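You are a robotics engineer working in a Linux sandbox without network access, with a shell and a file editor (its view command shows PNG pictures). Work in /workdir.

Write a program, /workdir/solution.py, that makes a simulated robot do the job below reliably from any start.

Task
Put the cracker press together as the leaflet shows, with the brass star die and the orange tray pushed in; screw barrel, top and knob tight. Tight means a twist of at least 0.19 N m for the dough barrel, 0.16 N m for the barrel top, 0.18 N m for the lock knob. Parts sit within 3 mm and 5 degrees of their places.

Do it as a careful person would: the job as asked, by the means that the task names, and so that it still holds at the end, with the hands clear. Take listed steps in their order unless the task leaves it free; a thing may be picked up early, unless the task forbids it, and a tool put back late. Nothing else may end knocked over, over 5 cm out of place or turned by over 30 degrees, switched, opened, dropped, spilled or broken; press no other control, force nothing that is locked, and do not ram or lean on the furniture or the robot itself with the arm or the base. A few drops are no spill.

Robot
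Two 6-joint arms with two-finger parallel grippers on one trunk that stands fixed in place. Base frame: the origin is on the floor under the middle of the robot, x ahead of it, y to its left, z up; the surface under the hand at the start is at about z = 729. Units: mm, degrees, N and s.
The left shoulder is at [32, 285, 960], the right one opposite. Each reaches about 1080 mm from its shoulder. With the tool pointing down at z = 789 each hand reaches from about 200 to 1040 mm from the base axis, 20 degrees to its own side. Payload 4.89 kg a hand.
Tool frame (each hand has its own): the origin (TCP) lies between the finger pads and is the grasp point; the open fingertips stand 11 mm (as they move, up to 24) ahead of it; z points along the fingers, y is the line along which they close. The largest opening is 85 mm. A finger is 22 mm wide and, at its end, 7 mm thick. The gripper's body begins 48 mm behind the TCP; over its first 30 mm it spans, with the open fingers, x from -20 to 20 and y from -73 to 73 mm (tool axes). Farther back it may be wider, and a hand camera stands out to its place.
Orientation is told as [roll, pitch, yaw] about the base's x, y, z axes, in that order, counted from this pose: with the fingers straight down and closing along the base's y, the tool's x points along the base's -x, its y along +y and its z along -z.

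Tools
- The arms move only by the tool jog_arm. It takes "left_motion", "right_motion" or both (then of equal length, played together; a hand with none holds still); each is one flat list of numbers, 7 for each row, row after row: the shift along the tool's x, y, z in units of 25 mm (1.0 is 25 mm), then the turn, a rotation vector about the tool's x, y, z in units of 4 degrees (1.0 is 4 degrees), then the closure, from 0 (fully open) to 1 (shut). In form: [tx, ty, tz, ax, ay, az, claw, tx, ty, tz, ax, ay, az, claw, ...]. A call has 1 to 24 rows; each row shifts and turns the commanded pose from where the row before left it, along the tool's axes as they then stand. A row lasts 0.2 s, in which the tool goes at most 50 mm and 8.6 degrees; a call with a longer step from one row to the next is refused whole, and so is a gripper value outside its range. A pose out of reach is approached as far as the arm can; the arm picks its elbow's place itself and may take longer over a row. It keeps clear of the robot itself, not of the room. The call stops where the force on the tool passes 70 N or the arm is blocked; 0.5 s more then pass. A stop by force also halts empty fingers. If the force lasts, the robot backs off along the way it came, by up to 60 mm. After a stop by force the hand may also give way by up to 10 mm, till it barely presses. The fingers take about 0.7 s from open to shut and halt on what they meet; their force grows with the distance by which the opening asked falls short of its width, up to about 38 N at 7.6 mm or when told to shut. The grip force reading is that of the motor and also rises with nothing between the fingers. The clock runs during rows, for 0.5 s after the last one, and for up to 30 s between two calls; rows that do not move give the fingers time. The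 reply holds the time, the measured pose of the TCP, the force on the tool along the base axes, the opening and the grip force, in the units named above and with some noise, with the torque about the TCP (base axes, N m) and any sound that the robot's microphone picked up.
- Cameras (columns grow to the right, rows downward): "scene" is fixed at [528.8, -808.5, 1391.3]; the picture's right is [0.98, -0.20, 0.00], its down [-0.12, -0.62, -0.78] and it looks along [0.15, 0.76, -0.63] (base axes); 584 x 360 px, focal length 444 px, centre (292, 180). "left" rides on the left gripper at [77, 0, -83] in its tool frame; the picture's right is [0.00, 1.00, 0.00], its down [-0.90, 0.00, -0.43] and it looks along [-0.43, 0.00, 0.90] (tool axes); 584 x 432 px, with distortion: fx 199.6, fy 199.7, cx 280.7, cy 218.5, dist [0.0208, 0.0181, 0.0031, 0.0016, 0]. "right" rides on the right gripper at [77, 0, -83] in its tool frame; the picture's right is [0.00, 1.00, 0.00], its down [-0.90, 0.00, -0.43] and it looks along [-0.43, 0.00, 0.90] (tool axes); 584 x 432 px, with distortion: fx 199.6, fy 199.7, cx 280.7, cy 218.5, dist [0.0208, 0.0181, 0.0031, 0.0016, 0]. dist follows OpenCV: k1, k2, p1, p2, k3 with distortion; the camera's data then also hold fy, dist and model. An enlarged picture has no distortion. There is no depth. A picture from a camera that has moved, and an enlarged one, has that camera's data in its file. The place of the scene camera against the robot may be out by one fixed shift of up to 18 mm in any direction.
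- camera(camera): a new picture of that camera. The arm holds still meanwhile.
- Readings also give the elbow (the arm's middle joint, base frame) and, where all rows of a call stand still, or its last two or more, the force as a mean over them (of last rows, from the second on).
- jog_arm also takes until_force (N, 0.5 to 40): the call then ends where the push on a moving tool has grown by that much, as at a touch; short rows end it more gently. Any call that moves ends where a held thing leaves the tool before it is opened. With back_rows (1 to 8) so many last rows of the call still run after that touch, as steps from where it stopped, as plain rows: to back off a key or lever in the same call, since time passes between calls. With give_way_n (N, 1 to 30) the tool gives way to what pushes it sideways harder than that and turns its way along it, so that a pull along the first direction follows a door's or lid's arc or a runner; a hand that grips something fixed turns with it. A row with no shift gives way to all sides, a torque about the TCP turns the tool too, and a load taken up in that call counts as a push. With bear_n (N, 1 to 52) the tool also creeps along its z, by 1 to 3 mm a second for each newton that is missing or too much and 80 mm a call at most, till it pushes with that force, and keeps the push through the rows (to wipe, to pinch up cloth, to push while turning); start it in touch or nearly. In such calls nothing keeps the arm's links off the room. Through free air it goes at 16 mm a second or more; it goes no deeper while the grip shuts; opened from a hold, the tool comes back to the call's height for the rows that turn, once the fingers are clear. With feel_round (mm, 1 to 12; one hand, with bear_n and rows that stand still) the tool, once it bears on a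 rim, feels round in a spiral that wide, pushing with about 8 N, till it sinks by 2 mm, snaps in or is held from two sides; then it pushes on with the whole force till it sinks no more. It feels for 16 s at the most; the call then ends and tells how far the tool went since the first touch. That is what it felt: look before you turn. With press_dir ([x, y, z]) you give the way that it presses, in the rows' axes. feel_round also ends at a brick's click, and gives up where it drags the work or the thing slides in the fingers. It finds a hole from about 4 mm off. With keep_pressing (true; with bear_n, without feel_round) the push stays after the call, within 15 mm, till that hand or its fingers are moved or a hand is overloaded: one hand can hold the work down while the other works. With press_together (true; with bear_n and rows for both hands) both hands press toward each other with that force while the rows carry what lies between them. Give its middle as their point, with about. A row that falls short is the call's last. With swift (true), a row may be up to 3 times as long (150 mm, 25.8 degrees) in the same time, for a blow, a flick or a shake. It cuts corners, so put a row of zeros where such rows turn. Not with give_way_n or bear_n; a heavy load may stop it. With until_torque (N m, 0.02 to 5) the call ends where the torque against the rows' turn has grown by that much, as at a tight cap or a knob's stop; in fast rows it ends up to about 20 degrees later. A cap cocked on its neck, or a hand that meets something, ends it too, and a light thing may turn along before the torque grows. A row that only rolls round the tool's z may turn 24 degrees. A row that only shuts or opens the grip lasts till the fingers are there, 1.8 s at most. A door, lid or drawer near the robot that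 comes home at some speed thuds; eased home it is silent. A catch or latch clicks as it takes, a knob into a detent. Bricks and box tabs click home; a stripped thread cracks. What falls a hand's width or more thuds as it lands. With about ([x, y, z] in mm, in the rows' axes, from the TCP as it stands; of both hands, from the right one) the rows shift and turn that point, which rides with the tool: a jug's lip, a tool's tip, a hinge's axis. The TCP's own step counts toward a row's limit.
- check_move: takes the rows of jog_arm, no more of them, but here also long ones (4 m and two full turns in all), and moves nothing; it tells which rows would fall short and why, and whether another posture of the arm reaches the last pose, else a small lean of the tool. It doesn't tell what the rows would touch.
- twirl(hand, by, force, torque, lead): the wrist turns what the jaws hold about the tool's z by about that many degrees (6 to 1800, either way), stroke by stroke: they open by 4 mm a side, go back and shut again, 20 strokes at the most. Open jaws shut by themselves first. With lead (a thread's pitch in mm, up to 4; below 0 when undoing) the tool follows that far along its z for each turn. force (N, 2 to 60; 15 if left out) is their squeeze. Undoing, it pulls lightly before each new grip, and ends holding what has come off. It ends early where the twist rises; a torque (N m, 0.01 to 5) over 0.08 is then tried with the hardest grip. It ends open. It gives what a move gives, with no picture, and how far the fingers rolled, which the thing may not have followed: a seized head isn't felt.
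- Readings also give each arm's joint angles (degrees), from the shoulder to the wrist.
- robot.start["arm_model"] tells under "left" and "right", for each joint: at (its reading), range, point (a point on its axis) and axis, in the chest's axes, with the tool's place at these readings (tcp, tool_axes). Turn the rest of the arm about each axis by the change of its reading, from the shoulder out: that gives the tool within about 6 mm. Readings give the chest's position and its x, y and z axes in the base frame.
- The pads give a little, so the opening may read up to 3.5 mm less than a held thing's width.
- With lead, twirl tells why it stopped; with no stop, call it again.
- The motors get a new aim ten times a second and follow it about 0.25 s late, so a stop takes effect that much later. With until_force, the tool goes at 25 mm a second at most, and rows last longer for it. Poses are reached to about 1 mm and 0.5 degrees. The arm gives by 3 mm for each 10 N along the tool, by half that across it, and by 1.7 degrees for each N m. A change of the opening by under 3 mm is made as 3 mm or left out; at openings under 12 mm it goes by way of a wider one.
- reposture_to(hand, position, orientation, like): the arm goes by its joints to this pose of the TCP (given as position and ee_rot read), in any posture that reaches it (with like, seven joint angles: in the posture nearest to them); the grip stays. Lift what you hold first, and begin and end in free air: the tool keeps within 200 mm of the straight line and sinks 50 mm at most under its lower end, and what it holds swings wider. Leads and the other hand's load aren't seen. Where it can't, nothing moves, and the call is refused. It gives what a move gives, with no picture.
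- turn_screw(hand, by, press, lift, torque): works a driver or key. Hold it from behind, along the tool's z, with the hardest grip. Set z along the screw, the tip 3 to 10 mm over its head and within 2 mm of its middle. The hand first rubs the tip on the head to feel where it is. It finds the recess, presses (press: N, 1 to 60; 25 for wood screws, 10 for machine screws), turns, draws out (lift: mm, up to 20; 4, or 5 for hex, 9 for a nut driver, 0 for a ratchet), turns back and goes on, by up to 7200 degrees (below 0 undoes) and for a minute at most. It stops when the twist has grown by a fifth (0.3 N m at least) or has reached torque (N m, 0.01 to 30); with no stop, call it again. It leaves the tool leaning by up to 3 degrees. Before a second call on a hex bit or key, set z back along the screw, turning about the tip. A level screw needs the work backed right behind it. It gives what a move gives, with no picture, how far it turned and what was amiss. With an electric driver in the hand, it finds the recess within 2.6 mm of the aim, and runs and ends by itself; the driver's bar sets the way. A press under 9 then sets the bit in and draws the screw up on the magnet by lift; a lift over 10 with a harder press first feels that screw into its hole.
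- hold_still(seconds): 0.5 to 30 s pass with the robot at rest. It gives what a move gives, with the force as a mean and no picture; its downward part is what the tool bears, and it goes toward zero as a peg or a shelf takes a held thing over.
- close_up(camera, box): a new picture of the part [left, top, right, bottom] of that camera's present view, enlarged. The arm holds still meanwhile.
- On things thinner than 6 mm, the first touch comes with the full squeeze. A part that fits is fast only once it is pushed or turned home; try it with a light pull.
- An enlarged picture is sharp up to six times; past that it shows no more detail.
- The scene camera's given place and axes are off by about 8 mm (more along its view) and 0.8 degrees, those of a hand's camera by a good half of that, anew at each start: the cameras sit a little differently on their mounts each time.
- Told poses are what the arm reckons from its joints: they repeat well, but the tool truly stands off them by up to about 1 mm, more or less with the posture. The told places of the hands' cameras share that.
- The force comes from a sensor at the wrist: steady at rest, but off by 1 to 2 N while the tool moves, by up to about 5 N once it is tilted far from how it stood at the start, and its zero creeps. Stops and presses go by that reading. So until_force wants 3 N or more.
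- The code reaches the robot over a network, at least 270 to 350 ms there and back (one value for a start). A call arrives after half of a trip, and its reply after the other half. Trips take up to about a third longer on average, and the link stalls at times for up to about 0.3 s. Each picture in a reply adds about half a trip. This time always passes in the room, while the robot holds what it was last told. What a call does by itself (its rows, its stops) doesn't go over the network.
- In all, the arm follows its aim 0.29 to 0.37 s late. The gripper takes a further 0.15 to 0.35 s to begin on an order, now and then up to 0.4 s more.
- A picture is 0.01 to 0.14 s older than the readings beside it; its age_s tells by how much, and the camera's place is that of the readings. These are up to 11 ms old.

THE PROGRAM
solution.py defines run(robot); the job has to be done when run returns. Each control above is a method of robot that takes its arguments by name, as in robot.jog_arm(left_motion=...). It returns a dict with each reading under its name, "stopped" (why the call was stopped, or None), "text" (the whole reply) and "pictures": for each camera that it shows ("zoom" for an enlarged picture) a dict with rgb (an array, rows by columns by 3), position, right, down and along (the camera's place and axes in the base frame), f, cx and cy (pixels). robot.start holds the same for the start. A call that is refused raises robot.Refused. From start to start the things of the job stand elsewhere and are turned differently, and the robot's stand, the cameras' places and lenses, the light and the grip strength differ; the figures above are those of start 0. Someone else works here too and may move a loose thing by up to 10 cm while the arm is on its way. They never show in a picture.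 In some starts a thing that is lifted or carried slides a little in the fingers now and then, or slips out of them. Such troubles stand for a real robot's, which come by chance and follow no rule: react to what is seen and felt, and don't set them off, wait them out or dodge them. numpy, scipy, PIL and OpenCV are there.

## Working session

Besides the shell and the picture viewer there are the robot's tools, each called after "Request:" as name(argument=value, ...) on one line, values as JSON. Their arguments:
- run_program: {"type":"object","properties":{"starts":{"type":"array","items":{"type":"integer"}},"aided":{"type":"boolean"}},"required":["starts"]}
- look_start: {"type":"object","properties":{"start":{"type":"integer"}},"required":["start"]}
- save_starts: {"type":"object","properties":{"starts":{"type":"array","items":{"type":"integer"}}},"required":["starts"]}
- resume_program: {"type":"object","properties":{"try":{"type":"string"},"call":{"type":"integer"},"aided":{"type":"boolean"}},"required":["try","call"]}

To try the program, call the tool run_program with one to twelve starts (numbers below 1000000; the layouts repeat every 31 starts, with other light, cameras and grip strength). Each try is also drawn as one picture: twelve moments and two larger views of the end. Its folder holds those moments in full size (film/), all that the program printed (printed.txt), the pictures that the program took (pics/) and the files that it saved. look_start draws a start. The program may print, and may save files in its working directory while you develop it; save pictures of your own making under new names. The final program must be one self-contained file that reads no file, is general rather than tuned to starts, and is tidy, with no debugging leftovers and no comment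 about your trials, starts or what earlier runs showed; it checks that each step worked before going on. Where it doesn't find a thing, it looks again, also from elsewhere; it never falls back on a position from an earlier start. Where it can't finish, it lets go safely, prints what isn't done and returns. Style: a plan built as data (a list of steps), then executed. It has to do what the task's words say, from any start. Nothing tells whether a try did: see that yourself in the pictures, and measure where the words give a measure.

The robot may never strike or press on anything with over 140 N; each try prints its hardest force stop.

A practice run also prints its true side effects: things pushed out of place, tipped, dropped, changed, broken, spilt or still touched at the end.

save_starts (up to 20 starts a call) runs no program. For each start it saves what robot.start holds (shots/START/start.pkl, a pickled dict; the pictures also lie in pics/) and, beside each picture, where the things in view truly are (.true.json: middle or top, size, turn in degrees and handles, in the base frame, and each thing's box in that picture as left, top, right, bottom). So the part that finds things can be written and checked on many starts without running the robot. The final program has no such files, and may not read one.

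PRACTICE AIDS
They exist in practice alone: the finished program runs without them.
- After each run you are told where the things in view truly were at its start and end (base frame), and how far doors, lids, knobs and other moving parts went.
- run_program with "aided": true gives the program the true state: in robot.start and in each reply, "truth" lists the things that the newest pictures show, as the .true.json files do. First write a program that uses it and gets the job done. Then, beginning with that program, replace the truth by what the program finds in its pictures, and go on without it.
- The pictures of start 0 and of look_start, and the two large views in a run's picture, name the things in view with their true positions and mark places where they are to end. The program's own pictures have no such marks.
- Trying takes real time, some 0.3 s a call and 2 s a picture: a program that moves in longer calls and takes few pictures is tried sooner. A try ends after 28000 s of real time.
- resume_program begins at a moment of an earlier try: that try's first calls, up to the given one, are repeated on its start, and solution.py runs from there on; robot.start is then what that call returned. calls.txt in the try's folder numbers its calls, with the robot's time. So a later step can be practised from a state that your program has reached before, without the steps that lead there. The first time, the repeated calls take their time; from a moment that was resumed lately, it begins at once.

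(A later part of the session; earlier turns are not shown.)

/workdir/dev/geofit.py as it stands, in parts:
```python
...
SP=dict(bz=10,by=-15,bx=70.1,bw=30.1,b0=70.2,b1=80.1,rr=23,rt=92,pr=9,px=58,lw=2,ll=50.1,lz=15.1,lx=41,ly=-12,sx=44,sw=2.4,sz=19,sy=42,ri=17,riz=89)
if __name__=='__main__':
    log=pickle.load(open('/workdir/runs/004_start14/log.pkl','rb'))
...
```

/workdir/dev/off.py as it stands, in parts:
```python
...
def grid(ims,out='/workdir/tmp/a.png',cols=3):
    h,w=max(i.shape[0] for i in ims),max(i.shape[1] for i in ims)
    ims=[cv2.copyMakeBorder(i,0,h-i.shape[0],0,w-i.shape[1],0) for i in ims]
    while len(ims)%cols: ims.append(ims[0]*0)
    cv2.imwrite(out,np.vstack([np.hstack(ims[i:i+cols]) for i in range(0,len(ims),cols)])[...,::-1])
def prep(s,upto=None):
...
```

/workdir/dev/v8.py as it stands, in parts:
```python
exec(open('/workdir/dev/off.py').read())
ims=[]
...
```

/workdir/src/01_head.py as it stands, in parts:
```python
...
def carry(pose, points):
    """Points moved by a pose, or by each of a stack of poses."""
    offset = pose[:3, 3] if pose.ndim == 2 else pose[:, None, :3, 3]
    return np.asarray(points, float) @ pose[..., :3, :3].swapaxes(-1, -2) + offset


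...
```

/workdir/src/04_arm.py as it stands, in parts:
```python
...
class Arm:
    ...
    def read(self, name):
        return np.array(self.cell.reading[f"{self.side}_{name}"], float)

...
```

```bash
cd /workdir && cat src/05_vision.py; cat dev/off.py; cat dev/s1.py; cat dev/v1.sh; ls dev runs tmp | head -150
```

```text
# ------------------------------------------------------------------ vision

# How far a fit may take a pose: along x, y and z, and round them.
FREE = (20, 20, 20, 25, 25, 25)
LEVEL = (20, 20, 20, 0.01, 0.01, 25)
SLIDING = (20, 20, 0.3, 0.01, 0.01, 25)
FIXED = (0.01,) * 6


def sample(image, spots):
    """The image at an array of (column, row) spots."""
    spots = np.asarray(spots, np.float32)
    flat = np.resize(spots, (spots.size // 2000 + 1, 1000, 2))
    values = cv2.remap(image, flat, None, cv2.INTER_LINEAR, borderMode=cv2.BORDER_REPLICATE)
    return values.reshape(-1, 3)[:spots.size // 2].reshape(*spots.shape[:-1], 3)


class View:
    """An undistorted picture from a hand's camera."""

    def __init__(self, picture, arm):
        self.arm = arm
        self.f, self.centre = picture["f"], np.array([picture["cx"], picture["cy"]]) - 0.5
        self.told = shift(picture["position"])
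        self.told[:3, :3] = Rotation.from_matrix(np.c_[picture["right"], picture["down"], picture["along"]]).as_matrix()
        r, g, b = cv2.split(np.log(cv2.GaussianBlur(np.asarray(picture["rgb"], np.float32), (0, 0), 0.9) + 8))
        self.tones = cv2.merge([(r + g + b) / 3, r - g, b - g])
        self.size = np.array(r.shape[::-1])
        self.faint = max(0.008, 2 * np.median(np.linalg.norm(np.diff(self.tones[::9], axis=1), axis=2)))
        arms = [a.spheres(a.pose[None]) for a in arm.cell.arms]
        arms = np.vstack([np.c_[centres[0], radii + 1.5] for centres, radii in arms])
        self.arms = arms[carry(inverse(self.told), arms[:, :3])[:, 2] > arms[:, 3]]
        self.doubt = 0.6
        self.adjust(np.zeros(2))

    def adjust(self, drift):
        """Set the camera's pose from its mount and from how far this one picture is taken to be off sideways."""
        self.camera = self.told @ nudge(self.arm.mount) @ shift(*drift, 0)

    def scale(self, point):
        """Pixels to the mm at a point."""
        return self.f / max(carry(inverse(self.camera), point)[2], 20)

    def project(self, points):
        local = carry(inverse(self.camera), points)
        return local[..., :2] / np.maximum(local[..., 2:], 1) * self.f + self.centre

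    def frames(self, spots, margin=-3):
        return ((spots > -margin) & (spots < self.size + margin - 1)).all(-1)

    def shows(self, points, thing=None):
        """Which points are in the picture and hidden neither by an arm nor by any other thing."""
        shown = self.frames(self.project(points))
        eye, points = place(self.camera), points[shown]
        rays, centres = unit(points - eye), self.arms[:, :3] - eye
        along = rays @ centres.T
        nearest = np.minimum(along, np.linalg.norm(points - eye, axis=1)[:, None])
        clear = ((centres ** 2).sum(1) + nearest * (nearest - 2 * along) > self.arms[:, 3] ** 2).all(1)
        for other in self.arm.cell.things.values():
            if other is not thing and other.pose is not None and other.shape is not BOARD:
                near = clear & (np.linalg.norm(np.cross(rays, other.middle - eye), axis=1) < other.shape.radius)
                if near.any():
                    local = carry(inverse(other.pose), np.vstack([eye, points[near]]))
                    clear[near] = ~other.shape.crossed(local[1:], local[0] - local[1:], 0.3)
        shown[shown] = clear
        return shown

    def likeness(self, name, tones):
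        """How much tones look like a thing, from 0 to 1."""
        mean, spread = TINTS[name]
        return np.exp(-0.5 * (((tones - self.arm.cast - mean) / spread) ** 2).sum(-1))

    def ridges(self, slack):
        """For eight directions, a map of how clear an edge runs that way within slack pixels."""
        small = cv2.resize(self.tones, None, fx=2 / slack, fy=2 / slack, interpolation=cv2.INTER_AREA)
        down, right = np.gradient(small, axis=(0, 1))
        xx, xy, yy = [cv2.transform(a * b, np.ones((1, 3))) for a, b in ((right, right), (right, down), (down, down))]
        power = xx + yy + 1e-9
        maps = []
        for angle in np.radians(np.arange(0, 180, 22.5, dtype=np.float32)):
            c, s = np.cos(angle), np.sin(angle)
            clear = np.maximum(4 * (s * s * xx - 2 * s * c * xy + c * c * yy) - 3 * power, 0) / (power + 0.035 ** 2)
            maps.append(cv2.blur(cv2.dilate(clear, np.ones((3, 3), np.uint8)), (3, 3)))
        return np.array(maps)


class Tracing:
    """The edges of a thing that one view would show, and the edges that the picture has near them."""

    def __init__(self, view, thing, pose):
        self.view, self.thing = view, thing
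        shape = thing.shape
        index, out = shape.seen_from(carry(inverse(pose), place(view.camera)))
        weights = shape.share[index] * np.where(out.any(1), 1, 0.5)
        shown = view.shows(carry(pose, shape.points[index]), thing)
        self.points, self.tangents, self.out = shape.points[index[shown]], shape.tangents[index[shown]], out[shown]
        self.weights = weights[shown] / weights.sum()
        self.rim = self.out.any(1)
        self.scale = view.scale(carry(pose, self.points.mean(0))) if shown.any() else 1
        self.sigma = np.hypot(0.8, 0.3 * self.scale)

    def measure(self, pose, reach):
        """Find the four likeliest edges within reach mm across each sample, and how the samples move with the pose."""
        view, points = self.view, carry(pose, self.points)
        spots = view.project(points)
        along = unit(view.project(carry(pose, self.points + 0.1 * self.tangents)) - spots)
        across = along[:, ::-1] * (-1, 1)
        across[((view.project(carry(pose, self.points + self.out)) - spots) * across).sum(1) < 0] *= -1
        span = int(np.clip(reach * self.scale, 3, 50)) + 3
        lines = spots[:, None] + np.arange(-span, span + 1)[:, None] * across[:, None]
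        aside = np.clip(0.6 * self.scale, 1.3, 4)
        strips = sample(view.tones, [lines + k * aside * along[:, None] for k in (-1, 0, 1)])
        tones = strips.mean(0)
        slope = np.linalg.norm(np.diff(tones, axis=1), axis=2)
        skew = (strips[2] - strips[0]) / (2 * aside)
        peak, skew = slope[:, 2:-2], ((skew[:, 2:-3] + skew[:, 3:-2]) ** 2).sum(2)
        clear = (peak >= slope[:, 1:-3]) * (peak > slope[:, 3:-1]) * peak ** 2 / (peak ** 2 + skew + view.faint ** 2)
        rise = np.diff(np.log(slope + 1e-4) + (tones[:, 1:, 0] + tones[:, :-1, 0]) / 2, axis=1)
        before, after = rise[:, 1:-2], rise[:, 2:-1]
        offsets = np.arange(2.5 - span, span - 2) + np.clip((before + after) / np.maximum(before - after, 0.05) / 2, -1.5, 1.5)
        like = np.sqrt(view.likeness(self.thing.name, tones))
        apt = np.where(self.rim[:, None], (0.15 + like[:, :-5]) * (1 - 0.6 * like[:, 5:]), 0.6) * clear * peak ** 0.3
        best = np.argsort(-apt, axis=1)[:, :4]
        self.offsets, self.clear, self.apt = (np.take_along_axis(a, best, 1) for a in (offsets, clear, apt))
        self.inner, self.across = like[:, span - 3], across
        local = carry(inverse(view.camera), points)
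        pull = np.c_[across, -(across * local[:, :2]).sum(1) / local[:, 2]] * view.f / local[:, 2:]
        self.by_camera = -np.c_[pull, np.radians(np.cross(local, pull))]
        pull = pull @ view.camera[:3, :3].T
        self.by_pose = np.c_[pull, np.radians(np.cross(points - carry(pose, self.thing.shape.middle), pull))]

    def targets(self, expected, reach):
        """Where each sample's edge likely lies, given where it is expected, and the weight that this deserves."""
        sigma = max(self.sigma, 0.5 * reach * self.scale)
        odds = self.apt * np.exp(-0.5 * ((self.offsets - expected[:, None]) / sigma) ** 2) + 1e-12
        total = odds.sum(1)
        return (odds * self.offsets).sum(1) / total, 20 * self.weights * total / (total + 0.1) / (self.sigma * sigma)

    def agreement(self):
        """The shares of the edges that are found in place, and of the outline that has the thing's colour."""
        found = (self.clear * np.exp(-0.25 * (self.offsets / self.sigma) ** 2)).max(1)
        weights = self.weights / ((self.across @ self.across.T) ** 4 @ self.weights + 0.05)
        return np.average(found, weights=weights), np.average(self.inner, weights=weights * self.rim + 1e-9)


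def trace(thing, pose, views):
    middle = carry(pose, thing.shape.middle)
    tracings = [Tracing(view, thing, pose) for view in views
                if view.frames(view.project(middle), thing.shape.radius * view.scale(middle))]
    return [tracing for tracing in tracings if tracing.weights.sum() > 0.1]


def fit(thing, pose, views, leeway=FREE, reach=6.0, calibrate=()):
    """Draw a pose to the edges within reach in the views, and with it the camera mounts of the arms to calibrate.

    Returns the pose and how well the views bear it out, from 0 to 1.
    """
    arms = list(calibrate)
    stiffness = np.concatenate([leeway, *[(3, 3, 6, 0.5, 0.5, 0.5)] * len(arms), *[[v.doubt] * 2 for v in views]]) ** -2.0
    state = np.concatenate([np.zeros(6), *[arm.mount for arm in arms], np.zeros(2 * len(views))])
    mounts, drifts = state[6:6 + 6 * len(arms)].reshape(-1, 6), state[6 + 6 * len(arms):].reshape(-1, 2)
    for k, reach in enumerate(np.geomspace(reach, 0.6, 7)):
        for view, drift in zip(views, drifts):
            view.adjust(drift)
        if k in (0, 2, 5):
            tracings = trace(thing, pose, views)
        for tracing in tracings:
            tracing.measure(pose, reach)
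        slopes = [np.hstack([t.by_pose, *[t.by_camera * (arm is t.view.arm) for arm in arms],
                             *[t.by_camera[:, :2] * (view is t.view) for view in views]]) for t in tracings]
        step = np.zeros(len(state))
        for narrowing in (1, 0.9, 0.8, 0.7, 0.6):
            matrix, vector = np.diag(stiffness), -stiffness * state
            for tracing, slope in zip(tracings, slopes):
                targets, weights = tracing.targets(slope @ step, reach * narrowing)
                matrix += slope.T @ (slope * weights[:, None])
                vector += slope.T @ (targets * weights)
            step = np.linalg.solve(matrix, vector)
        state += step
        pose = nudge(step[:6], carry(pose, thing.shape.middle)) @ pose
        for arm, mount in zip(arms, mounts):
            arm.mount = mount.copy()
    shares = np.array([tracing.weights.sum() for tracing in tracings])
    edges, colour = shares @ np.reshape([tracing.agreement() for tracing in tracings], (-1, 2)) / (shares.sum() + 0.02)
    return pose, edges * min(1, 0.2 + 1.6 * colour) * min(1, 0.3 + 1.8 * shares.max(initial=0))


def best_fit(thing, poses, views, leeway=FREE, reach=6.0):
    return max((fit(thing, pose, views, leeway, reach) for pose in poses), key=lambda found: found[1], default=(None, 0))


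def likely_spots(thing, views, low, high, pitch):
    """The points of a level grid between two corners where the views show a thing's colour and are not blank."""
    grid = np.moveaxis(np.mgrid[low[0]:high[0]:pitch, low[1]:high[1]:pitch, low[2]:low[2] + 0.5], 0, -1)[:, :, 0]
    votes, voters = np.zeros((2, *grid.shape[:2]))
    window = (int(max(3, 1.5 * thing.shape.radius / pitch)),) * 2
    for view in views:
        spots = view.project(grid)
        tones, framed = sample(view.tones, spots), view.frames(spots)
        contrast = np.maximum(cv2.blur(tones ** 2, window) - cv2.blur(tones, window) ** 2, 0).sum(2)
        votes += framed * view.likeness(thing.name, tones) * np.minimum(contrast / 0.006, 1)
        voters += framed
    votes = ndimage.gaussian_filter(votes / (voters + 0.3), 0.5 * thing.shape.solids[0].corners[:, 1].std() / pitch)
    likely = votes > 0.25 * votes.max()
    return grid[likely], votes[likely] / (votes.max() + 1e-9)


def outline_scores(view, ridges, shape, turns, spots):
    """For each spot of a shape's first solid and each turn about that, how much of its outline lies on edges."""
    points = shape.points - shape.solids[0].middle
    eyes = (place(view.camera) - spots.mean(0)) @ turns
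    a, b = (eyes @ side.T > (points * side).sum(1) for side in (shape.left, shape.right))
    running = np.cumsum(shape.share * np.where(a != b, 1, 0.5 * (shape.sharp & a)), axis=1)
    index = np.array([np.searchsorted(row, row[-1] * np.arange(0.01, 1, 0.02)) for row in running])
    points, tangents = points[index] @ turns.swapaxes(1, 2), shape.tangents[index] @ turns.swapaxes(1, 2)
    along = view.project(points + spots.mean(0) + tangents) - view.project(points + spots.mean(0))
    way = np.round(np.arctan2(along[..., 1], along[..., 0]) * 8 / np.pi).astype(int) % 8
    x, y, z = ((points @ axis).astype(np.float32) + ((spots - place(view.camera)) @ axis).astype(np.float32)[:, None, None]
               for axis in view.camera[:3, :3].T)
    small = ridges.shape[2] / view.size[0]
    column, row = (np.clip(v / z * float(view.f * small) + float((c + 0.5) * small + 1), 0, n + 1).astype(np.int32)
                   for v, c, n in zip((x, y), view.centre, ridges.shape[:0:-1]))
    return np.pad(ridges, ((0, 0), (1, 1), (1, 1)), constant_values=0.2)[way, row, column].mean(2)


def guesses(thing, views, low, high, pitch):
    """Rough poses of a thing that rests somewhere between two corners of the table, the likeliest first."""
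    shape, cell = thing.shape, views[0].arm.cell
    anchor = shape.solids[0].middle
    ridges = functools.cache(lambda v: v.ridges(max(2, 0.8 * pitch * v.scale(np.r_[(low + high) / 2, cell.table]))))
    found = []
    for rest in RESTS[thing.name]:
        yaws = np.arange(0, 360 if rest % 180 else SYMMETRY[thing.name], np.clip(600 / shape.radius, 3, 20))
        turns = np.array([turn(Z, yaw) @ turn(X, rest) for yaw in yaws])
        height = cell.table + 4 - carry(turns[0], shape.corners - anchor)[:, 2].min()
        spots, votes = likely_spots(thing, views, np.r_[low, height], high, pitch)
        patches = (spots[:, :2] - low) // 140 @ (1, 100)
        for patch in np.unique(patches):
            some = spots[patches == patch]
            nearest = sorted(views, key=lambda v: np.abs(v.project(some.mean(0)) / v.size - 0.5).max())[:3]
            scores = np.mean([outline_scores(v, ridges(v), shape, turns[:, :3, :3], some) for v in nearest], 0)
            found += zip(scores.max(1) * votes[patches == patch] ** 0.2, some, turns[scores.argmax(1)])
    chosen = []
    for _, spot, turned in sorted(found, key=lambda guess: -guess[0])[:500]:
        pose = shift(spot) @ turned @ shift(-anchor)
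        new = all(length(carry(pose - other, shape.middle)) > 2.5 * pitch
                  or angle_between(pose[:3, 2], other[:3, 2]) > 25 for other in chosen)
        if new and (shape is BOARD or cell.clearance(carry(pose, shape.skin), 0, [thing]) > -8):
            chosen.append(pose)
            yield pose


def search(thing, views, low, high, leeway=FREE):
    """The best pose of a thing between two corners of the table, and how well the views bear it out."""
    pitch = np.clip(thing.shape.radius / 10, 3, 8)
    for view in views:
        view.adjust(np.zeros(2))
    rough = guesses(thing, views, np.asarray(low, float), np.asarray(high, float), pitch)
    return best_fit(thing, list(itertools.islice(rough, 6)), views, leeway, 1.6 * pitch)

import pickle,glob,time,sys,os
os.environ.setdefault('OMP_NUM_THREADS','1'); os.environ.setdefault('OPENBLAS_NUM_THREADS','1')
for f in sorted(glob.glob('/workdir/src/0*.py')): exec(compile(open(f).read(),f,'exec'))
np.set_printoptions(precision=2,suppress=True,linewidth=200)
TN={'stand':'press stand','tray':'catch tray','top':'barrel top','handle':'plunger handle','knob':'lock knob','barrel':'dough barrel','left board':'press parts board','right board':'press parts board','leaflet':'press leaflet'}
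class Fake:
    def __init__(s,r): s.start=dict(r,pictures={})
def load(s):
    L=pickle.load(open(glob.glob(f'/workdir/runs/02[56]_start{s}/log.pkl')[0] if isinstance(s,int) else s,'rb'))
    cell=Cell(Fake(L[0]['reading'])); vs=[]
    for e in L:
        cell.reading=e['reading']; v=View(e['pic'],cell.arms[e['side']=='right']); v.rgb=np.asarray(e['pic']['rgb']); v.e=e; vs.append(v)
    return cell,vs
def truth(vs,name,near):
    c=[t for v in vs for t in v.e['truth'] if t['name']==TN.get(name,name) and 'centre' in t]
    return min(c,key=lambda t:length(t['centre']-near)) if c else None
def overlay(v,items,gain=1.3):
    im=np.clip(v.rgb*gain,0,255).astype(np.uint8)
    for thing,pose in items:
        for t in trace(thing,pose,[v]):
            for u,r in zip(v.project(carry(pose,t.points)),t.rim):
                cv2.circle(im,tuple(int(x) for x in u*16),8,(255,255,0) if r else (0,255,255),-1,cv2.LINE_AA,4)
    return im
def crop(v,thing,pose,size=240,r=None):
    m=carry(pose,thing.shape.middle); c=v.project(m); r=(r or thing.shape.radius*1.25)*v.scale(m); k=size/2/r
    M=np.array([[k,0,size/2-k*c[0]],[0,k,size/2-k*c[1]]])
    im=cv2.warpAffine(np.clip(v.rgb*1.3,0,255).astype(np.uint8),M,(size,size),flags=cv2.INTER_CUBIC)
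    for t in trace(thing,pose,[v]):
        for u,r in zip(v.project(carry(pose,t.points))*k+M[:,2],t.rim):
            cv2.circle(im,tuple(int(x) for x in u*16),8,(255,255,0) if r else (0,255,255),-1,cv2.LINE_AA,4)
    return im
def grid(ims,out='/workdir/tmp/a.png',cols=3):
    h,w=max(i.shape[0] for i in ims),max(i.shape[1] for i in ims)
    ims=[cv2.copyMakeBorder(i,0,h-i.shape[0],0,w-i.shape[1],0) for i in ims]
    while len(ims)%cols: ims.append(ims[0]*0)
    cv2.imwrite(out,np.vstack([np.hstack(ims[i:i+cols]) for i in range(0,len(ims),cols)])[...,::-1])
def prep(s,upto=None):
    cell,vs=load(s); sv=vs[:8]+vs[13:21]; cv=vs[8:13]+vs[21:]
    f=f'/workdir/tmp/prep{s}.pkl'
    if os.path.exists(f):
        D=pickle.load(open(f,'rb'))
        for a,m,c in zip(cell.arms,D['m'],D['c']): a.mount,a.cast=m,c
        for n,p in D['p'].items():
            if n==upto: break
            cell.things[n].pose=p
        cell.table=D['p']['stand'][2,3]
        for v in vs: v.adjust(np.zeros(2))
        return cell,sv,cv
    st=cell.things['stand']
    pose,q=search(st,sv,(520,-480),(1080,600),LEVEL)
    pose,q=fit(st,pose,vs,LEVEL,10,cell.arms); pose,q=fit(st,pose,vs,LEVEL,3,cell.arms); st.pose=pose; cell.table=pose[2,3]
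    for arm in cell.arms:
        g=np.vstack([v.tones[::8,::8].reshape(-1,3) for v in vs if v.arm is arm]); g=g[vs[0].likeness('table',g+vs[0].arm.cast)>0.2]
        arm.cast=(np.median(g,0)-TINTS['table'][0])*(0,1,1)
    for n,th in cell.things.items():
        if n=='stand': continue
        lo,hi=[520,-480],[1080,600]
        if n=='left board': lo[1]=st.middle[1]
        if n=='right board': hi[1]=st.middle[1]
        if n=='leaflet': lo,hi=(980,st.middle[1]-150),(1150,st.middle[1]+150)
        th.pose,q=search(th,sv,lo,hi,LEVEL if 'board' in n else FREE)
    pickle.dump(dict(m=[a.mount for a in cell.arms],c=[a.cast for a in cell.arms],p={n:t.pose for n,t in cell.things.items()}),open(f,'wb'))
    return prep(s,upto)
import pickle
LOG=[]
class View:
    def __init__(s,pic,arm):
        LOG.append(dict(pic=dict(pic),side=arm.side,reading={k:v for k,v in arm.cell.reading.items() if k not in('pictures','truth')},truth=TRUTH[0]))
TRUTH=[None]
def run(robot):
    cell=Cell(robot); cell.lenses=robot.start['pictures']
    call=cell.call
    def c2(control,**k):
        r=call(control,**k); TRUTH[0]=r.get('truth'); return r
    cell.call=c2
    L,R=cell.arms
    R.travel(pointing_down((430,-400,1080)))
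    for arm in cell.arms:
        for x,y,t in ((640,310,14),(770,260,25),(770,40,25),(640,90,14)):
            arm.travel(pointing_down((x,-arm.inward*y,1090))@turn(Y,-t))
            for box in ((20,0,340,240),(240,0,560,240)): arm.enlarge(box)
        t=next(t for e in LOG for t in e['truth'] if t['name']=='press stand'); c=np.array(t['centre'])
        out=unit((c-arm.base)*(1,1,0))
        for bearing,lean,roll in ((0,12,-150),(70,35,-75),(0,45,0),(-70,35,75),(0,12,150)):
            d=carry(turn(Z,bearing),out)*np.sin(np.radians(lean))-Z*np.cos(np.radians(lean))
            arm.face(c,d,300,roll); arm.photograph(c,120)
        arm.travel(pointing_down((430,-400*arm.inward,1080)))
    pickle.dump(LOG,open('log.pkl','wb'))
cd /workdir
(sed 's#grid(ims,cols=11)#grid(ims,"tmp/a.png",11)#' dev/v1.py > tmp/va.py; sed 's#grid(ims,cols=11)#grid(ims,"tmp/b.png",11)#' dev/v1.py > tmp/vb.py; python tmp/va.py 93 94 95 96 97 98 99 100 > tmp/a.txt & python tmp/vb.py 101 102 103 104 105 106 107 108 > tmp/b.txt; wait); cat tmp/a.txt tmp/b.txt | grep stand | cut -c1-100; for n in tray top 'star die' handle knob 'left board' 'right board' leaflet barrel plunger 'ribbon die'; do echo -n "$n: "; cat tmp/a.txt tmp/b.txt | grep "  $n" | sed 's/.* q //; s/  */ /g; s/tilt //' | tr '\n' '|'; echo; done
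dev:
colstat.py
e1.py
e10.py
e11.py
e12.py
e2.py
e3.py
e4.py
e5.py
e6.py
e7.py
e8.py
e9.py
geofit.py
geofit2.py
geofit3.py
geofit4.py
lib0.py
off.py
old_shapes.py
s1.py
v1.py
v1.sh
v2.py
v3.py
v4.py
v5.py
v6.py
v7.py
v8.py

runs:
001_start0
003_start9
004_start14
005_start14
006_start7
007_start14
008_start14
009_start14
010_start14
011_start14
012_start14
013_start14
014_start14
015_start14
016_start14
017_start14
018_start14
019_start14
020_start3
021_start3
022_start3
023_start31
023_start33
023_start37
023_start39
024_start62
025_start100
025_start93
025_start94
025_start95
025_start96
025_start97
025_start98
025_start99
026_start101
026_start102
026_start103
026_start104
026_start105
026_start106
026_start107
026_start108

tmp:
a.png
a.txt
b.png
b.txt
c.png
cal14.pkl
cal14b.pkl
col.pkl
prep100.pkl
prep101.pkl
prep102.pkl
prep103.pkl
prep104.pkl
prep105.pkl
prep106.pkl
prep107.pkl
prep108.pkl
prep93.pkl
prep94.pkl
prep95.pkl
prep96.pkl
prep97.pkl
prep98.pkl
prep99.pkl
va.py
vb.py
```

```bash
cd /workdir && cat dev/lib0.py; for f in e5 e6 e7; do echo "## $f"; cat dev/$f.py; done
```

```text
import time, pickle
import numpy as np, cv2
from scipy.spatial.transform import Rotation as Rot
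R0=np.diag([-1.,1,-1])
def unit(v): v=np.asarray(v,float); return v/np.linalg.norm(v)
def rot(axis,deg): return Rot.from_rotvec(unit(axis)*np.radians(deg)).as_matrix()
X,Y,Z=np.eye(3)
def down(yaw): return rot(Z,yaw)@R0
CAMP=np.array([77.,0,-83]); CAMR=np.array([[0,1,0],[-.9026,0,-.4305],[-.4305,0,.9026]]).T
class Bot:
    def __init__(s,robot):
        s.r=robot; s.last=robot.start; s.claw={h:max(0,1-robot.start[h+'_width']/85) for h in('left','right')}; s.log=[]
    def pose(s,h):
        return np.array(s.last[h+'_position']),Rot.from_euler('xyz',s.last[h+'_ee_rot'],degrees=True).as_matrix()@R0
    def call(s,name,**k):
        r=getattr(s.r,name)(**k)
        if 'left_position' in r: s.last=r
        return r
    def show(s,h,tag=''):
        r=s.last
        extra=[l for l in r['text'].split('\n') if not l.startswith(('left_','right_','chest','clock','left joints','right joints'))]
        print(tag,r['clock'],r[h+'_position'],r[h+'_ee_rot'],'F',r[h+'_ft_force'],'T',r[h+'_torque'],'w',r[h+'_width'],r[h+'_grasp_force'],[e.replace('the force on the tool changed by as much as was asked; the commanded pose now lies on the row'+chr(39)+'s line, as far along as the tool got','TOUCH') for e in extra] or '')
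    def move(s,h,p,R=None,step=35,ang=7,**k):
        p0,Ra=s.pose(h); R=Ra if R is None else R
        rv=Rot.from_matrix(Ra.T@R).as_rotvec(degrees=True); d=np.asarray(p)-p0
        n=int(max(1,np.ceil(np.linalg.norm(d)/step),np.ceil(np.linalg.norm(rv)/ang)))
        rows=[];Rc=Ra
        for i in range(n):
            rows.append([*(Rc.T@d/n/25),*(rv/n/4),s.claw[h]]); Rc=Rc@Rot.from_rotvec(rv/n,degrees=True).as_matrix()
        for i in range(0,n,24):
            r=s.call('jog_arm',**{h+'_motion':[float(x) for row in rows[i:i+24] for x in row]},**k)
            if r['stopped']: break
        return r
    def rows(s,h,rows,**k):
        return s.call('jog_arm',**{h+'_motion':[float(x) for row in rows for x in [*(np.array(row[:3])/25),*(np.array(row[3:6])/4),s.claw[h]]]},**k)
    def grip(s,h,w):
        s.claw[h]=float(np.clip(1-w/85,0,1)); return s.rows(h,[[0]*6])
    def viewpose(s,target,dist,R,off=12):
        a=np.radians(off); d=CAMR@np.array([0,-np.sin(a),np.cos(a)])
        return np.asarray(target)-R@(CAMP+d*dist)
    def zoom(s,h,target,z):
        p,R=s.pose(h); c=CAMR.T@(R.T@(np.asarray(target)-p)-CAMP)
        u=280.7+199.6*c[0]/c[2]; v=218.5+199.6*c[1]/c[2]
        w,hh=292/z,216/z
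        u=np.clip(u,w,584-w); v=np.clip(v,hh,432-hh)
        r=s.call('close_up',camera=h,box=[int(u-w),int(v-hh),int(u+w),int(v+hh)])
        s.log.append(dict(h=h,pic=dict(r['pictures']['zoom']),p=p,R=R,truth=r.get('truth'),q=s.last[h+'_joint angles'],w=s.last[h+'_width']))
        return r
    def save(s): pickle.dump(s.log,open('log.pkl','wb'))
def T(r,name): return next(t for t in r['truth'] if t['name']==name)
def tip(w): return 11+54*(np.sqrt(1-((w/2-5)/57.15)**2)-0.755)
def peek(b,target,z=5,names=()):
    pc=b.scene
    q=np.array([pc['right'],pc['down'],pc['along']])@(np.array(target)-pc['position'])
    u=pc['cx']+pc['f']*q[0]/q[2]; v=pc['cy']+pc['f']*q[1]/q[2]; w,h=292/z,180/z
    u=np.clip(u,w,584-w); v=np.clip(v,h,360-h)
    r=b.call('close_up',camera='scene',box=[int(u-w),int(v-h),int(u+w),int(v+h)])
    tell(r,names)
def tell(r,names):
    for t in r['truth']:
        if any(n in t['name'] for n in names): print('    ',t['name'],t['centre'],t.get('yaw'),t.get('tilt'),t.get('foot_top_z'),{k:v for k,v in t.items() if k not in('name','centre','yaw','tilt','foot_top_z','size')} or '')
def mk(robot):
    b=Bot(robot); b.scene=robot.camera(camera='scene')['pictures']['scene']; return b
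## e5
def run(robot):
    b=mk(robot); h='right'
    b.move('left',[650,150,1000],down(0)); b.move('left',[600,150,1100],down(-60)@rot(Y,-60)); b.grip('left',85)
    for yaw in (30,120):
        b.move(h,[720,-80,1020],down(yaw)); b.zoom('left',[720,-80,1120],1.4)
    b.move('left',[450,450,1050],down(0))
    o=np.array([744.4,-34.3,735.6])
    a=rot(Z,98.75)@Y; c=np.array([848,-308.1,765]); R=down(8.75)@rot(Y,-45); p=c+a*0-R[:,2]*8
    b.move(h,p+[0,0,200],R); b.move(h,p+[0,0,50],R); b.move(h,p,R,until_force=6); b.show(h); b.grip(h,0); b.show(h,'barrel')
    b.move(h,p+[0,0,150],R); b.call('hold_still',seconds=1); b.show(h); r=b.zoom(h,b.pose(h)[0],1.3); tell(r,['dough'])
    R=down(159)@rot(Y,45); p=np.array([760,-190,743.6+50])-R[:,2]*8
    b.move(h,p+[0,0,150],down(80)); b.move(h,p+[0,0,150],R); b.move(h,p+[0,0,10],R); b.show(h); r=b.zoom(h,b.pose(h)[0],1.3); tell(r,['dough'])
    b.move(h,p+[0,0,-5],R,step=1.5,until_force=4); b.show(h); b.grip(h,70); b.rows(h,[[0,0,-30,0,0,0]]*3); r=b.zoom(h,p,1.5); tell(r,['dough'])
    c=np.array(T(r,'dough barrel')['centre']); g=np.array([0,0,100-30+tip(44)]); c[2]=743.6
    R=down(100)
    b.move(h,c+g+[0,0,70],R); b.move(h,c+g,R,until_force=6); b.grip(h,0); b.show(h); b.move(h,c+g+[0,0,130],R); b.call('hold_still',seconds=1); b.show(h)
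    b.move(h,o+g+[0,0,135],R); r=b.zoom(h,b.pose(h)[0]-[0,0,50],2); tell(r,['dough','stand','star']); b.show(h)
    b.move(h,o+g+[0,0,105],R); b.move(h,o+g+[0,0,70],R,step=1.5,until_force=5); b.show(h,'down'); print(b.pose(h)[0]-g-o); peek(b,o+[0,0,110],5,['dough','stand','star'])
    b.save()
## e6
def run(robot):
    b=mk(robot); h='right'
    o=np.array([744.4,-34.3,735.6]); R=down(100); c=np.array([762,-189,743.6]); g=np.array([0,0,100-30+tip(44)])
    b.move(h,c+g+[0,0,70],R); b.grip(h,70); b.move(h,c+g,R,until_force=6); b.grip(h,0); b.show(h)
    for i in range(4):
        b.rows(h,[[0,0,-2,0,0,0]]*2); b.show(h)
    b.call('hold_still',seconds=1); b.show(h)
    b.move(h,c+g+[0,0,130],R,step=15); b.show(h); b.call('hold_still',seconds=1); b.show(h)
    b.move(h,o+g+[0,0,135],R,step=15); b.show(h);r=b.zoom(h,b.pose(h)[0]-[0,0,50],2); tell(r,['dough','stand','star']); b.show(h)
    b.move(h,o+g+[0,0,105],R); b.move(h,o+g+[0,0,70],R,step=1.5,until_force=5); b.show(h,'down'); print(b.pose(h)[0]-g-o); peek(b,o+[0,0,110],5,['dough','stand','star'])
    b.save()
## e7
def run(robot):
    b=mk(robot); h='right'; b.claw[h]=1; b.show(h)
    o=np.array([744.4,-34.3,735.6]); N=['dough','stand']
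    peek(b,o+[0,0,110],5,N)
    b.rows(h,[[0]*6]*5,bear_n=5); b.show(h); peek(b,o+[0,0,110],5,N)
    for i in range(4):
        b.rows(h,[[0,0,0,0,0,6]]*8,bear_n=5,until_torque=0.3); b.show(h); peek(b,o+[0,0,110],5,N)
    for i in range(4):
        r=b.call('twirl',hand=h,by=180,force=30,torque=0.3,lead=2); b.show(h); peek(b,o+[0,0,110],5,N)
    print(r)
```

View /workdir/start0/pics/000_scene.png

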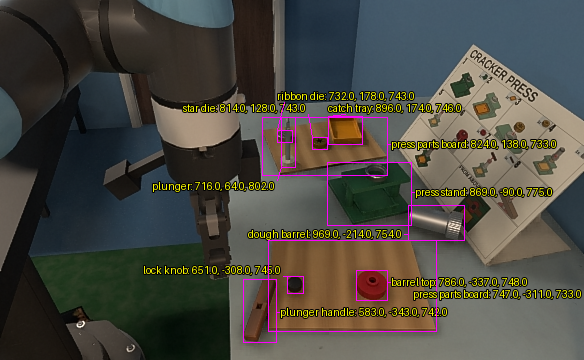

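```bash
cd /workdir && for f in e4 e9 e11 e12; do echo "## $f"; cat dev/$f.py | cut -c1-330; done; cut -c1-260 runs/008_start14/printed.txt | head -40
```

```text
## e4
def run(robot):
    b=Bot(robot); h='right'
    b.move(h,[700,-150,950],down(0)); b.rows(h,[[0]*6]*2)
    p0,R0_=b.pose(h); cmd=np.zeros(6)
    def go(*rows):
        nonlocal cmd
        rows=[list(r)+[0]*(6-len(r)) for r in rows]
        b.rows(h,rows); cmd=cmd+np.sum(rows,0); p,R=b.pose(h)
        m=np.r_[R0_.T@(p-p0),Rot.from_matrix(R0_.T@R).as_rotvec(degrees=True)]
        print(str(rows[0]).ljust(28),len(rows),'got',m.round(1),'err',(m-cmd).round(1))
    for i in range(8): go([0.4,0,0])
    for i in range(8): go([-0.4,0,0])
    for i in range(5): go([0,0.4,0])
    for i in range(3): go([0,0,10]);go([0,0,-10])
    for i in range(3): go([10,0,0]);go([0,0,0]);go([-10,0,0]);go([0,0,0])
    for i in range(3): go([0,10,0],[0,0,0],[0,0,0]);go([0,-10,0],[0,0,0],[0,0,0])
    for i in range(6): go([0.3,0,2])
    for i in range(6): go([-0.3,0,2])
    for i in range(6): go([0,0.3,-2])
    for i in range(4): go([0,0,-3],[0,0,3])
    for i in range(4): go([0.4,0,-3],[0,0,3])
    for w in (70,50,30,20,12,8,4,0,85):
        b.grip(h,w); b.show(h,str(w)); b.call('close_up',camera=h,box=[135,150,427,366])
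    b.scene=robot.start['pictures']['scene']
    b.move('left',[450,500,1050],down(0))
    for yaw in (0,90):
        b.move(h,[700,-100,950],down(yaw+15)@rot(Y,0)); peek(b,[700,-100,1040],3)
## e9
def run(robot):
    b=mk(robot); h='right'; b.call('hold_still',seconds=.5)
    o=np.array([744.4,-34.3,735.6]); N=['knob','plunger']
    b.rows(h,[[0,0,-25,0,0,0]]*4)
    r=b.zoom(h,o+[0,0,200],4); yaw=(T(r,'plunger')['yaw']+45)%90-45
    def pick(name,w,y=None):
      for i in range(3):
        r=b.call('camera',camera='scene'); t=T(r,name) if any(x['name']==name for x in r['truth']) else T(b.zoom(h,o,1),name)
        c=np.array([*t['centre'][:2],t['foot_top_z'][0]-.4]); g=np.array([0,0,3+tip(w)]); R=down(y or t['yaw']%180)
        b.move(h,c+g+[0,0,270],R); b.grip(h,45); b.move(h,c+g+[0,0,30],R); b.move(h,c+g,R,until_force=5); b.grip(h,0)
        b.move(h,c+g+[0,0,10],R,step=3);b.move(h,c+g+[0,0,250],R,step=15); b.show(h,name)
        if b.last[h+'_width']>10: return g
    g=pick('plunger handle',24)
    R=down(yaw); b.move(h,o+g+[0,0,245],R,step=15); b.call('hold_still',seconds=.5)
    b.move(h,o+g+[0,0,195],R,step=2,until_force=4); print(b.pose(h)[0]-g-o)
    b.rows(h,[[0]*6]*6,bear_n=8)
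    if (b.pose(h)[0]-g-o)[2]>212:
        b.rows(h,[[0]*6]*6,bear_n=8,feel_round=3); b.show(h);print(b.pose(h)[0]-g-o)
    b.grip(h,45); b.rows(h,[[0,0,-25,0,0,0]]*3)
    g=pick('lock knob',27,140); R=down(140)
    b.move(h,o+g+[0,0,248],R,step=15); b.call('hold_still',seconds=.5); b.show(h)
    b.move(h,o+g+[0,0,215],R,step=2,until_force=4); b.show(h);print(b.pose(h)[0]-g-o)
    L='left'; RL=down(yaw)@rot(Y,-60); d=rot(Z,yaw)@X
    p=o+[0,0,213]-d*42-RL[:,2]*tip(24)
    b.grip(L,45); b.move(L,[500,200,1050],RL); b.move(L,p-RL[:,2]*60,RL); b.move(L,p,RL,until_force=5); b.grip(L,0); b.show(L); peek(b,o+[0,0,200],3,N)
    for i in range(3):
        b.rows(h,[[0,0,0,0,0,22.5]]*4,bear_n=4,until_torque=0.2); b.show(h)
    r=b.zoom(h,b.pose(h)[0]-[0,0,30],2.5); tell(r,N)
    for i in range(4):
        r=b.call('twirl',hand=h,by=1800,force=30,torque=0.3,lead=1); b.show(h); b.show(L); peek(b,o+[0,0,180],5,N)
        if r['stopped']: break
## e11
def run(robot):
    b=mk(robot); h='left'
    t=T(robot.start,'press stand'); h='left'
    for dz in (150,100,70,60,60,60,60):
        yaw=t['yaw']; o=np.array([*t['centre'][:2],t['foot_top_z'][0]])+rot(Z,yaw)@[0,20,0]
        R=down(yaw)@rot(Y,-30); p=o+[0,0,80]
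        b.move(h,p-R[:,2]*dz,R); r=b.zoom(h,o,1.5); t=T(r,'press stand'); print(dz,t['centre'])
    b.move(h,p,R,until_force=6); b.call('hold_still',seconds=.5); b.show(h); b.grip(h,0); b.show(h)
    for i in range(8):
        b.move(h,b.pose(h)[0]+[0,0,3]); b.show(h)
    r=b.zoom(h,o,1.5); tell(r,['stand'])
    for i in range(5):
        b.move(h,b.pose(h)[0]+[-20,0,0],step=4); b.show(h)
    r=b.zoom(h,o,1.5); tell(r,['stand'])
    for i in range(4):
        b.move(h,b.pose(h)[0],rot(Z,-10)@b.pose(h)[1],ang=2); b.show(h)
    b.move(h,b.pose(h)[0]-[0,0,24],step=2); b.show(h); b.grip(h,85); b.rows(h,[[0,0,-25,0,0,0]]*4)
    r=b.zoom(h,o,1.5); tell(r,['stand'])
## e12
def run(robot):
    b=Bot(robot); st=[]
    b.move('right',[450,-500,1050],down(0))
    for h,ts in(('left',[(660,380),(920,380),(920,130),(660,130)]),('right',[(660,-330),(920,-330),(920,-100),(660,-100)])):
        for x,y in ts:
            R=down(0)@rot(Y,-(5 if x<800 else 20)); t=np.array([x,y,730.])
            b.move(h,b.viewpose(t,440,R,18),R,step=45); b.zoom(h,t,2)
        if h=='left': b.move(h,[450,500,1050],down(0),step=45)
    b.save()
 160.0 [761.9, -188.7, 835.2] [0.0, 0.1, 99.8] F [-0.5, 0.0, -0.2] T [-0.01, -0.07, 0.01] w 0.0 17.7 
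 161.4 [761.7, -188.8, 839.7] [0.0, 0.1, 99.8] F [-0.4, 0.3, 0.7] T [-0.07, -0.08, -0.02] w 0.0 17.5 
 162.8 [761.6, -188.4, 843.5] [0.0, 0.1, 99.8] F [-0.5, 0.1, 0.1] T [-0.03, -0.08, -0.01] w 0.0 17.2 
 164.1 [761.5, -188.6, 847.1] [0.0, 0.1, 99.8] F [-0.2, -0.1, -0.1] T [0.02, -0.04, -0.02] w 0.0 17.4 
 165.5 [761.5, -188.8, 851.1] [0.0, 0.1, 99.8] F [-0.6, 0.2, -0.4] T [-0.04, -0.11, -0.01] w 0.0 17.1 
 167.3 [761.5, -188.7, 851.1] [0.0, 0.1, 99.8] F [-0.9, -0.1, -0.3] T [0.0, -0.15, -0.02] w 0.0 17.2 
 169.9 [762.8, -189.2, 965.5] [0.0, 0.1, 99.8] F [-0.4, 0.3, -0.6] T [-0.04, -0.07, -0.02] w 0.0 17.2 
 171.7 [762.8, -189.2, 965.4] [0.0, 0.1, 99.8] F [-0.3, 0.2, -0.1] T [-0.04, -0.07, -0.02] w 0.0 17.4 
 174.9 [744.5, -33.6, 962.8] [0.3, -0.2, 100.3] F [-0.3, -0.4, 0.0] T [0.05, -0.05, -0.02] w 0.0 16.9 
     press stand [748.0, -16.0, 782.0] 167.0 0 [736.0, 828.0] 
     star die [743.0, -35.0, 830.0] 3.0 0 [824.0, 837.0] 
     dough barrel [743.0, -35.0, 871.0] -24.0 0 [821.0, 921.0] 
 174.9 [744.5, -33.6, 962.8] [0.3, -0.2, 100.3] F [-0.3, -0.4, 0.0] T [0.05, -0.05, -0.02] w 0.0 16.9 
down 182.4 [744.7, -35.1, 904.3] [-0.3, 0.0, 99.8] F [-1.2, -0.1, 1.5] T [-0.02, -0.11, -0.01] w 0.0 17.3 ['stopped in row 24 (right hand): TOUCH']
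[ 0.3        -0.8        76.91439619]
     press stand [748.0, -16.0, 782.0] 167.0 0 [736.0, 828.0] 
     star die [743.0, -35.0, 830.0] 3.0 0 [824.0, 837.0] 
     dough barrel [743.0, -35.0, 871.0] -24.0 0 [821.0, 921.0] 
```

```bash
cd /workdir && cat > dev/top.py <<'E'
exec(open('/workdir/dev/off.py').read())
def draw(cell,k=0.42,extra=()):
    im=np.full((int(700*k),int(1150*k),3),235,np.uint8)
    P=lambda p:np.c_[(620-p[:,1])*k,(1150-p[:,0])*k].astype(np.int32)
    C={'stand':(0,120,0),'tray':(255,150,0),'top':(220,0,0),'star die':(180,150,0),'handle':(110,60,20),'knob':(0,0,0),'left board':(210,180,130),'right board':(210,180,130),'leaflet':(255,255,255),'barrel':(130,130,140),'plunger':(0,100,255),'ribbon die':(200,0,200)}
    for n in sorted(cell.things,key=lambda n:not('board' in n or n=='leaflet')):
        t=cell.things[n]
        if t.pose is None: continue
        for i,s in enumerate(t.shape.solids):
            h=cv2.convexHull(P(carry(t.pose,s.corners))); cv2.fillPoly(im,[h],C[n]); cv2.polylines(im,[h],True,(60,60,60))
    return im
if __name__=='__main__':
    ims=[]
    for s in range(93,109):
        cell,sv,cv=prep(s); im=draw(cell); cv2.putText(im,str(s-93),(5,20),0,0.6,(0,0,0)); ims.append(im)
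    grid(ims,cols=4)
E
python dev/top.py
```

```text
(no output)
```

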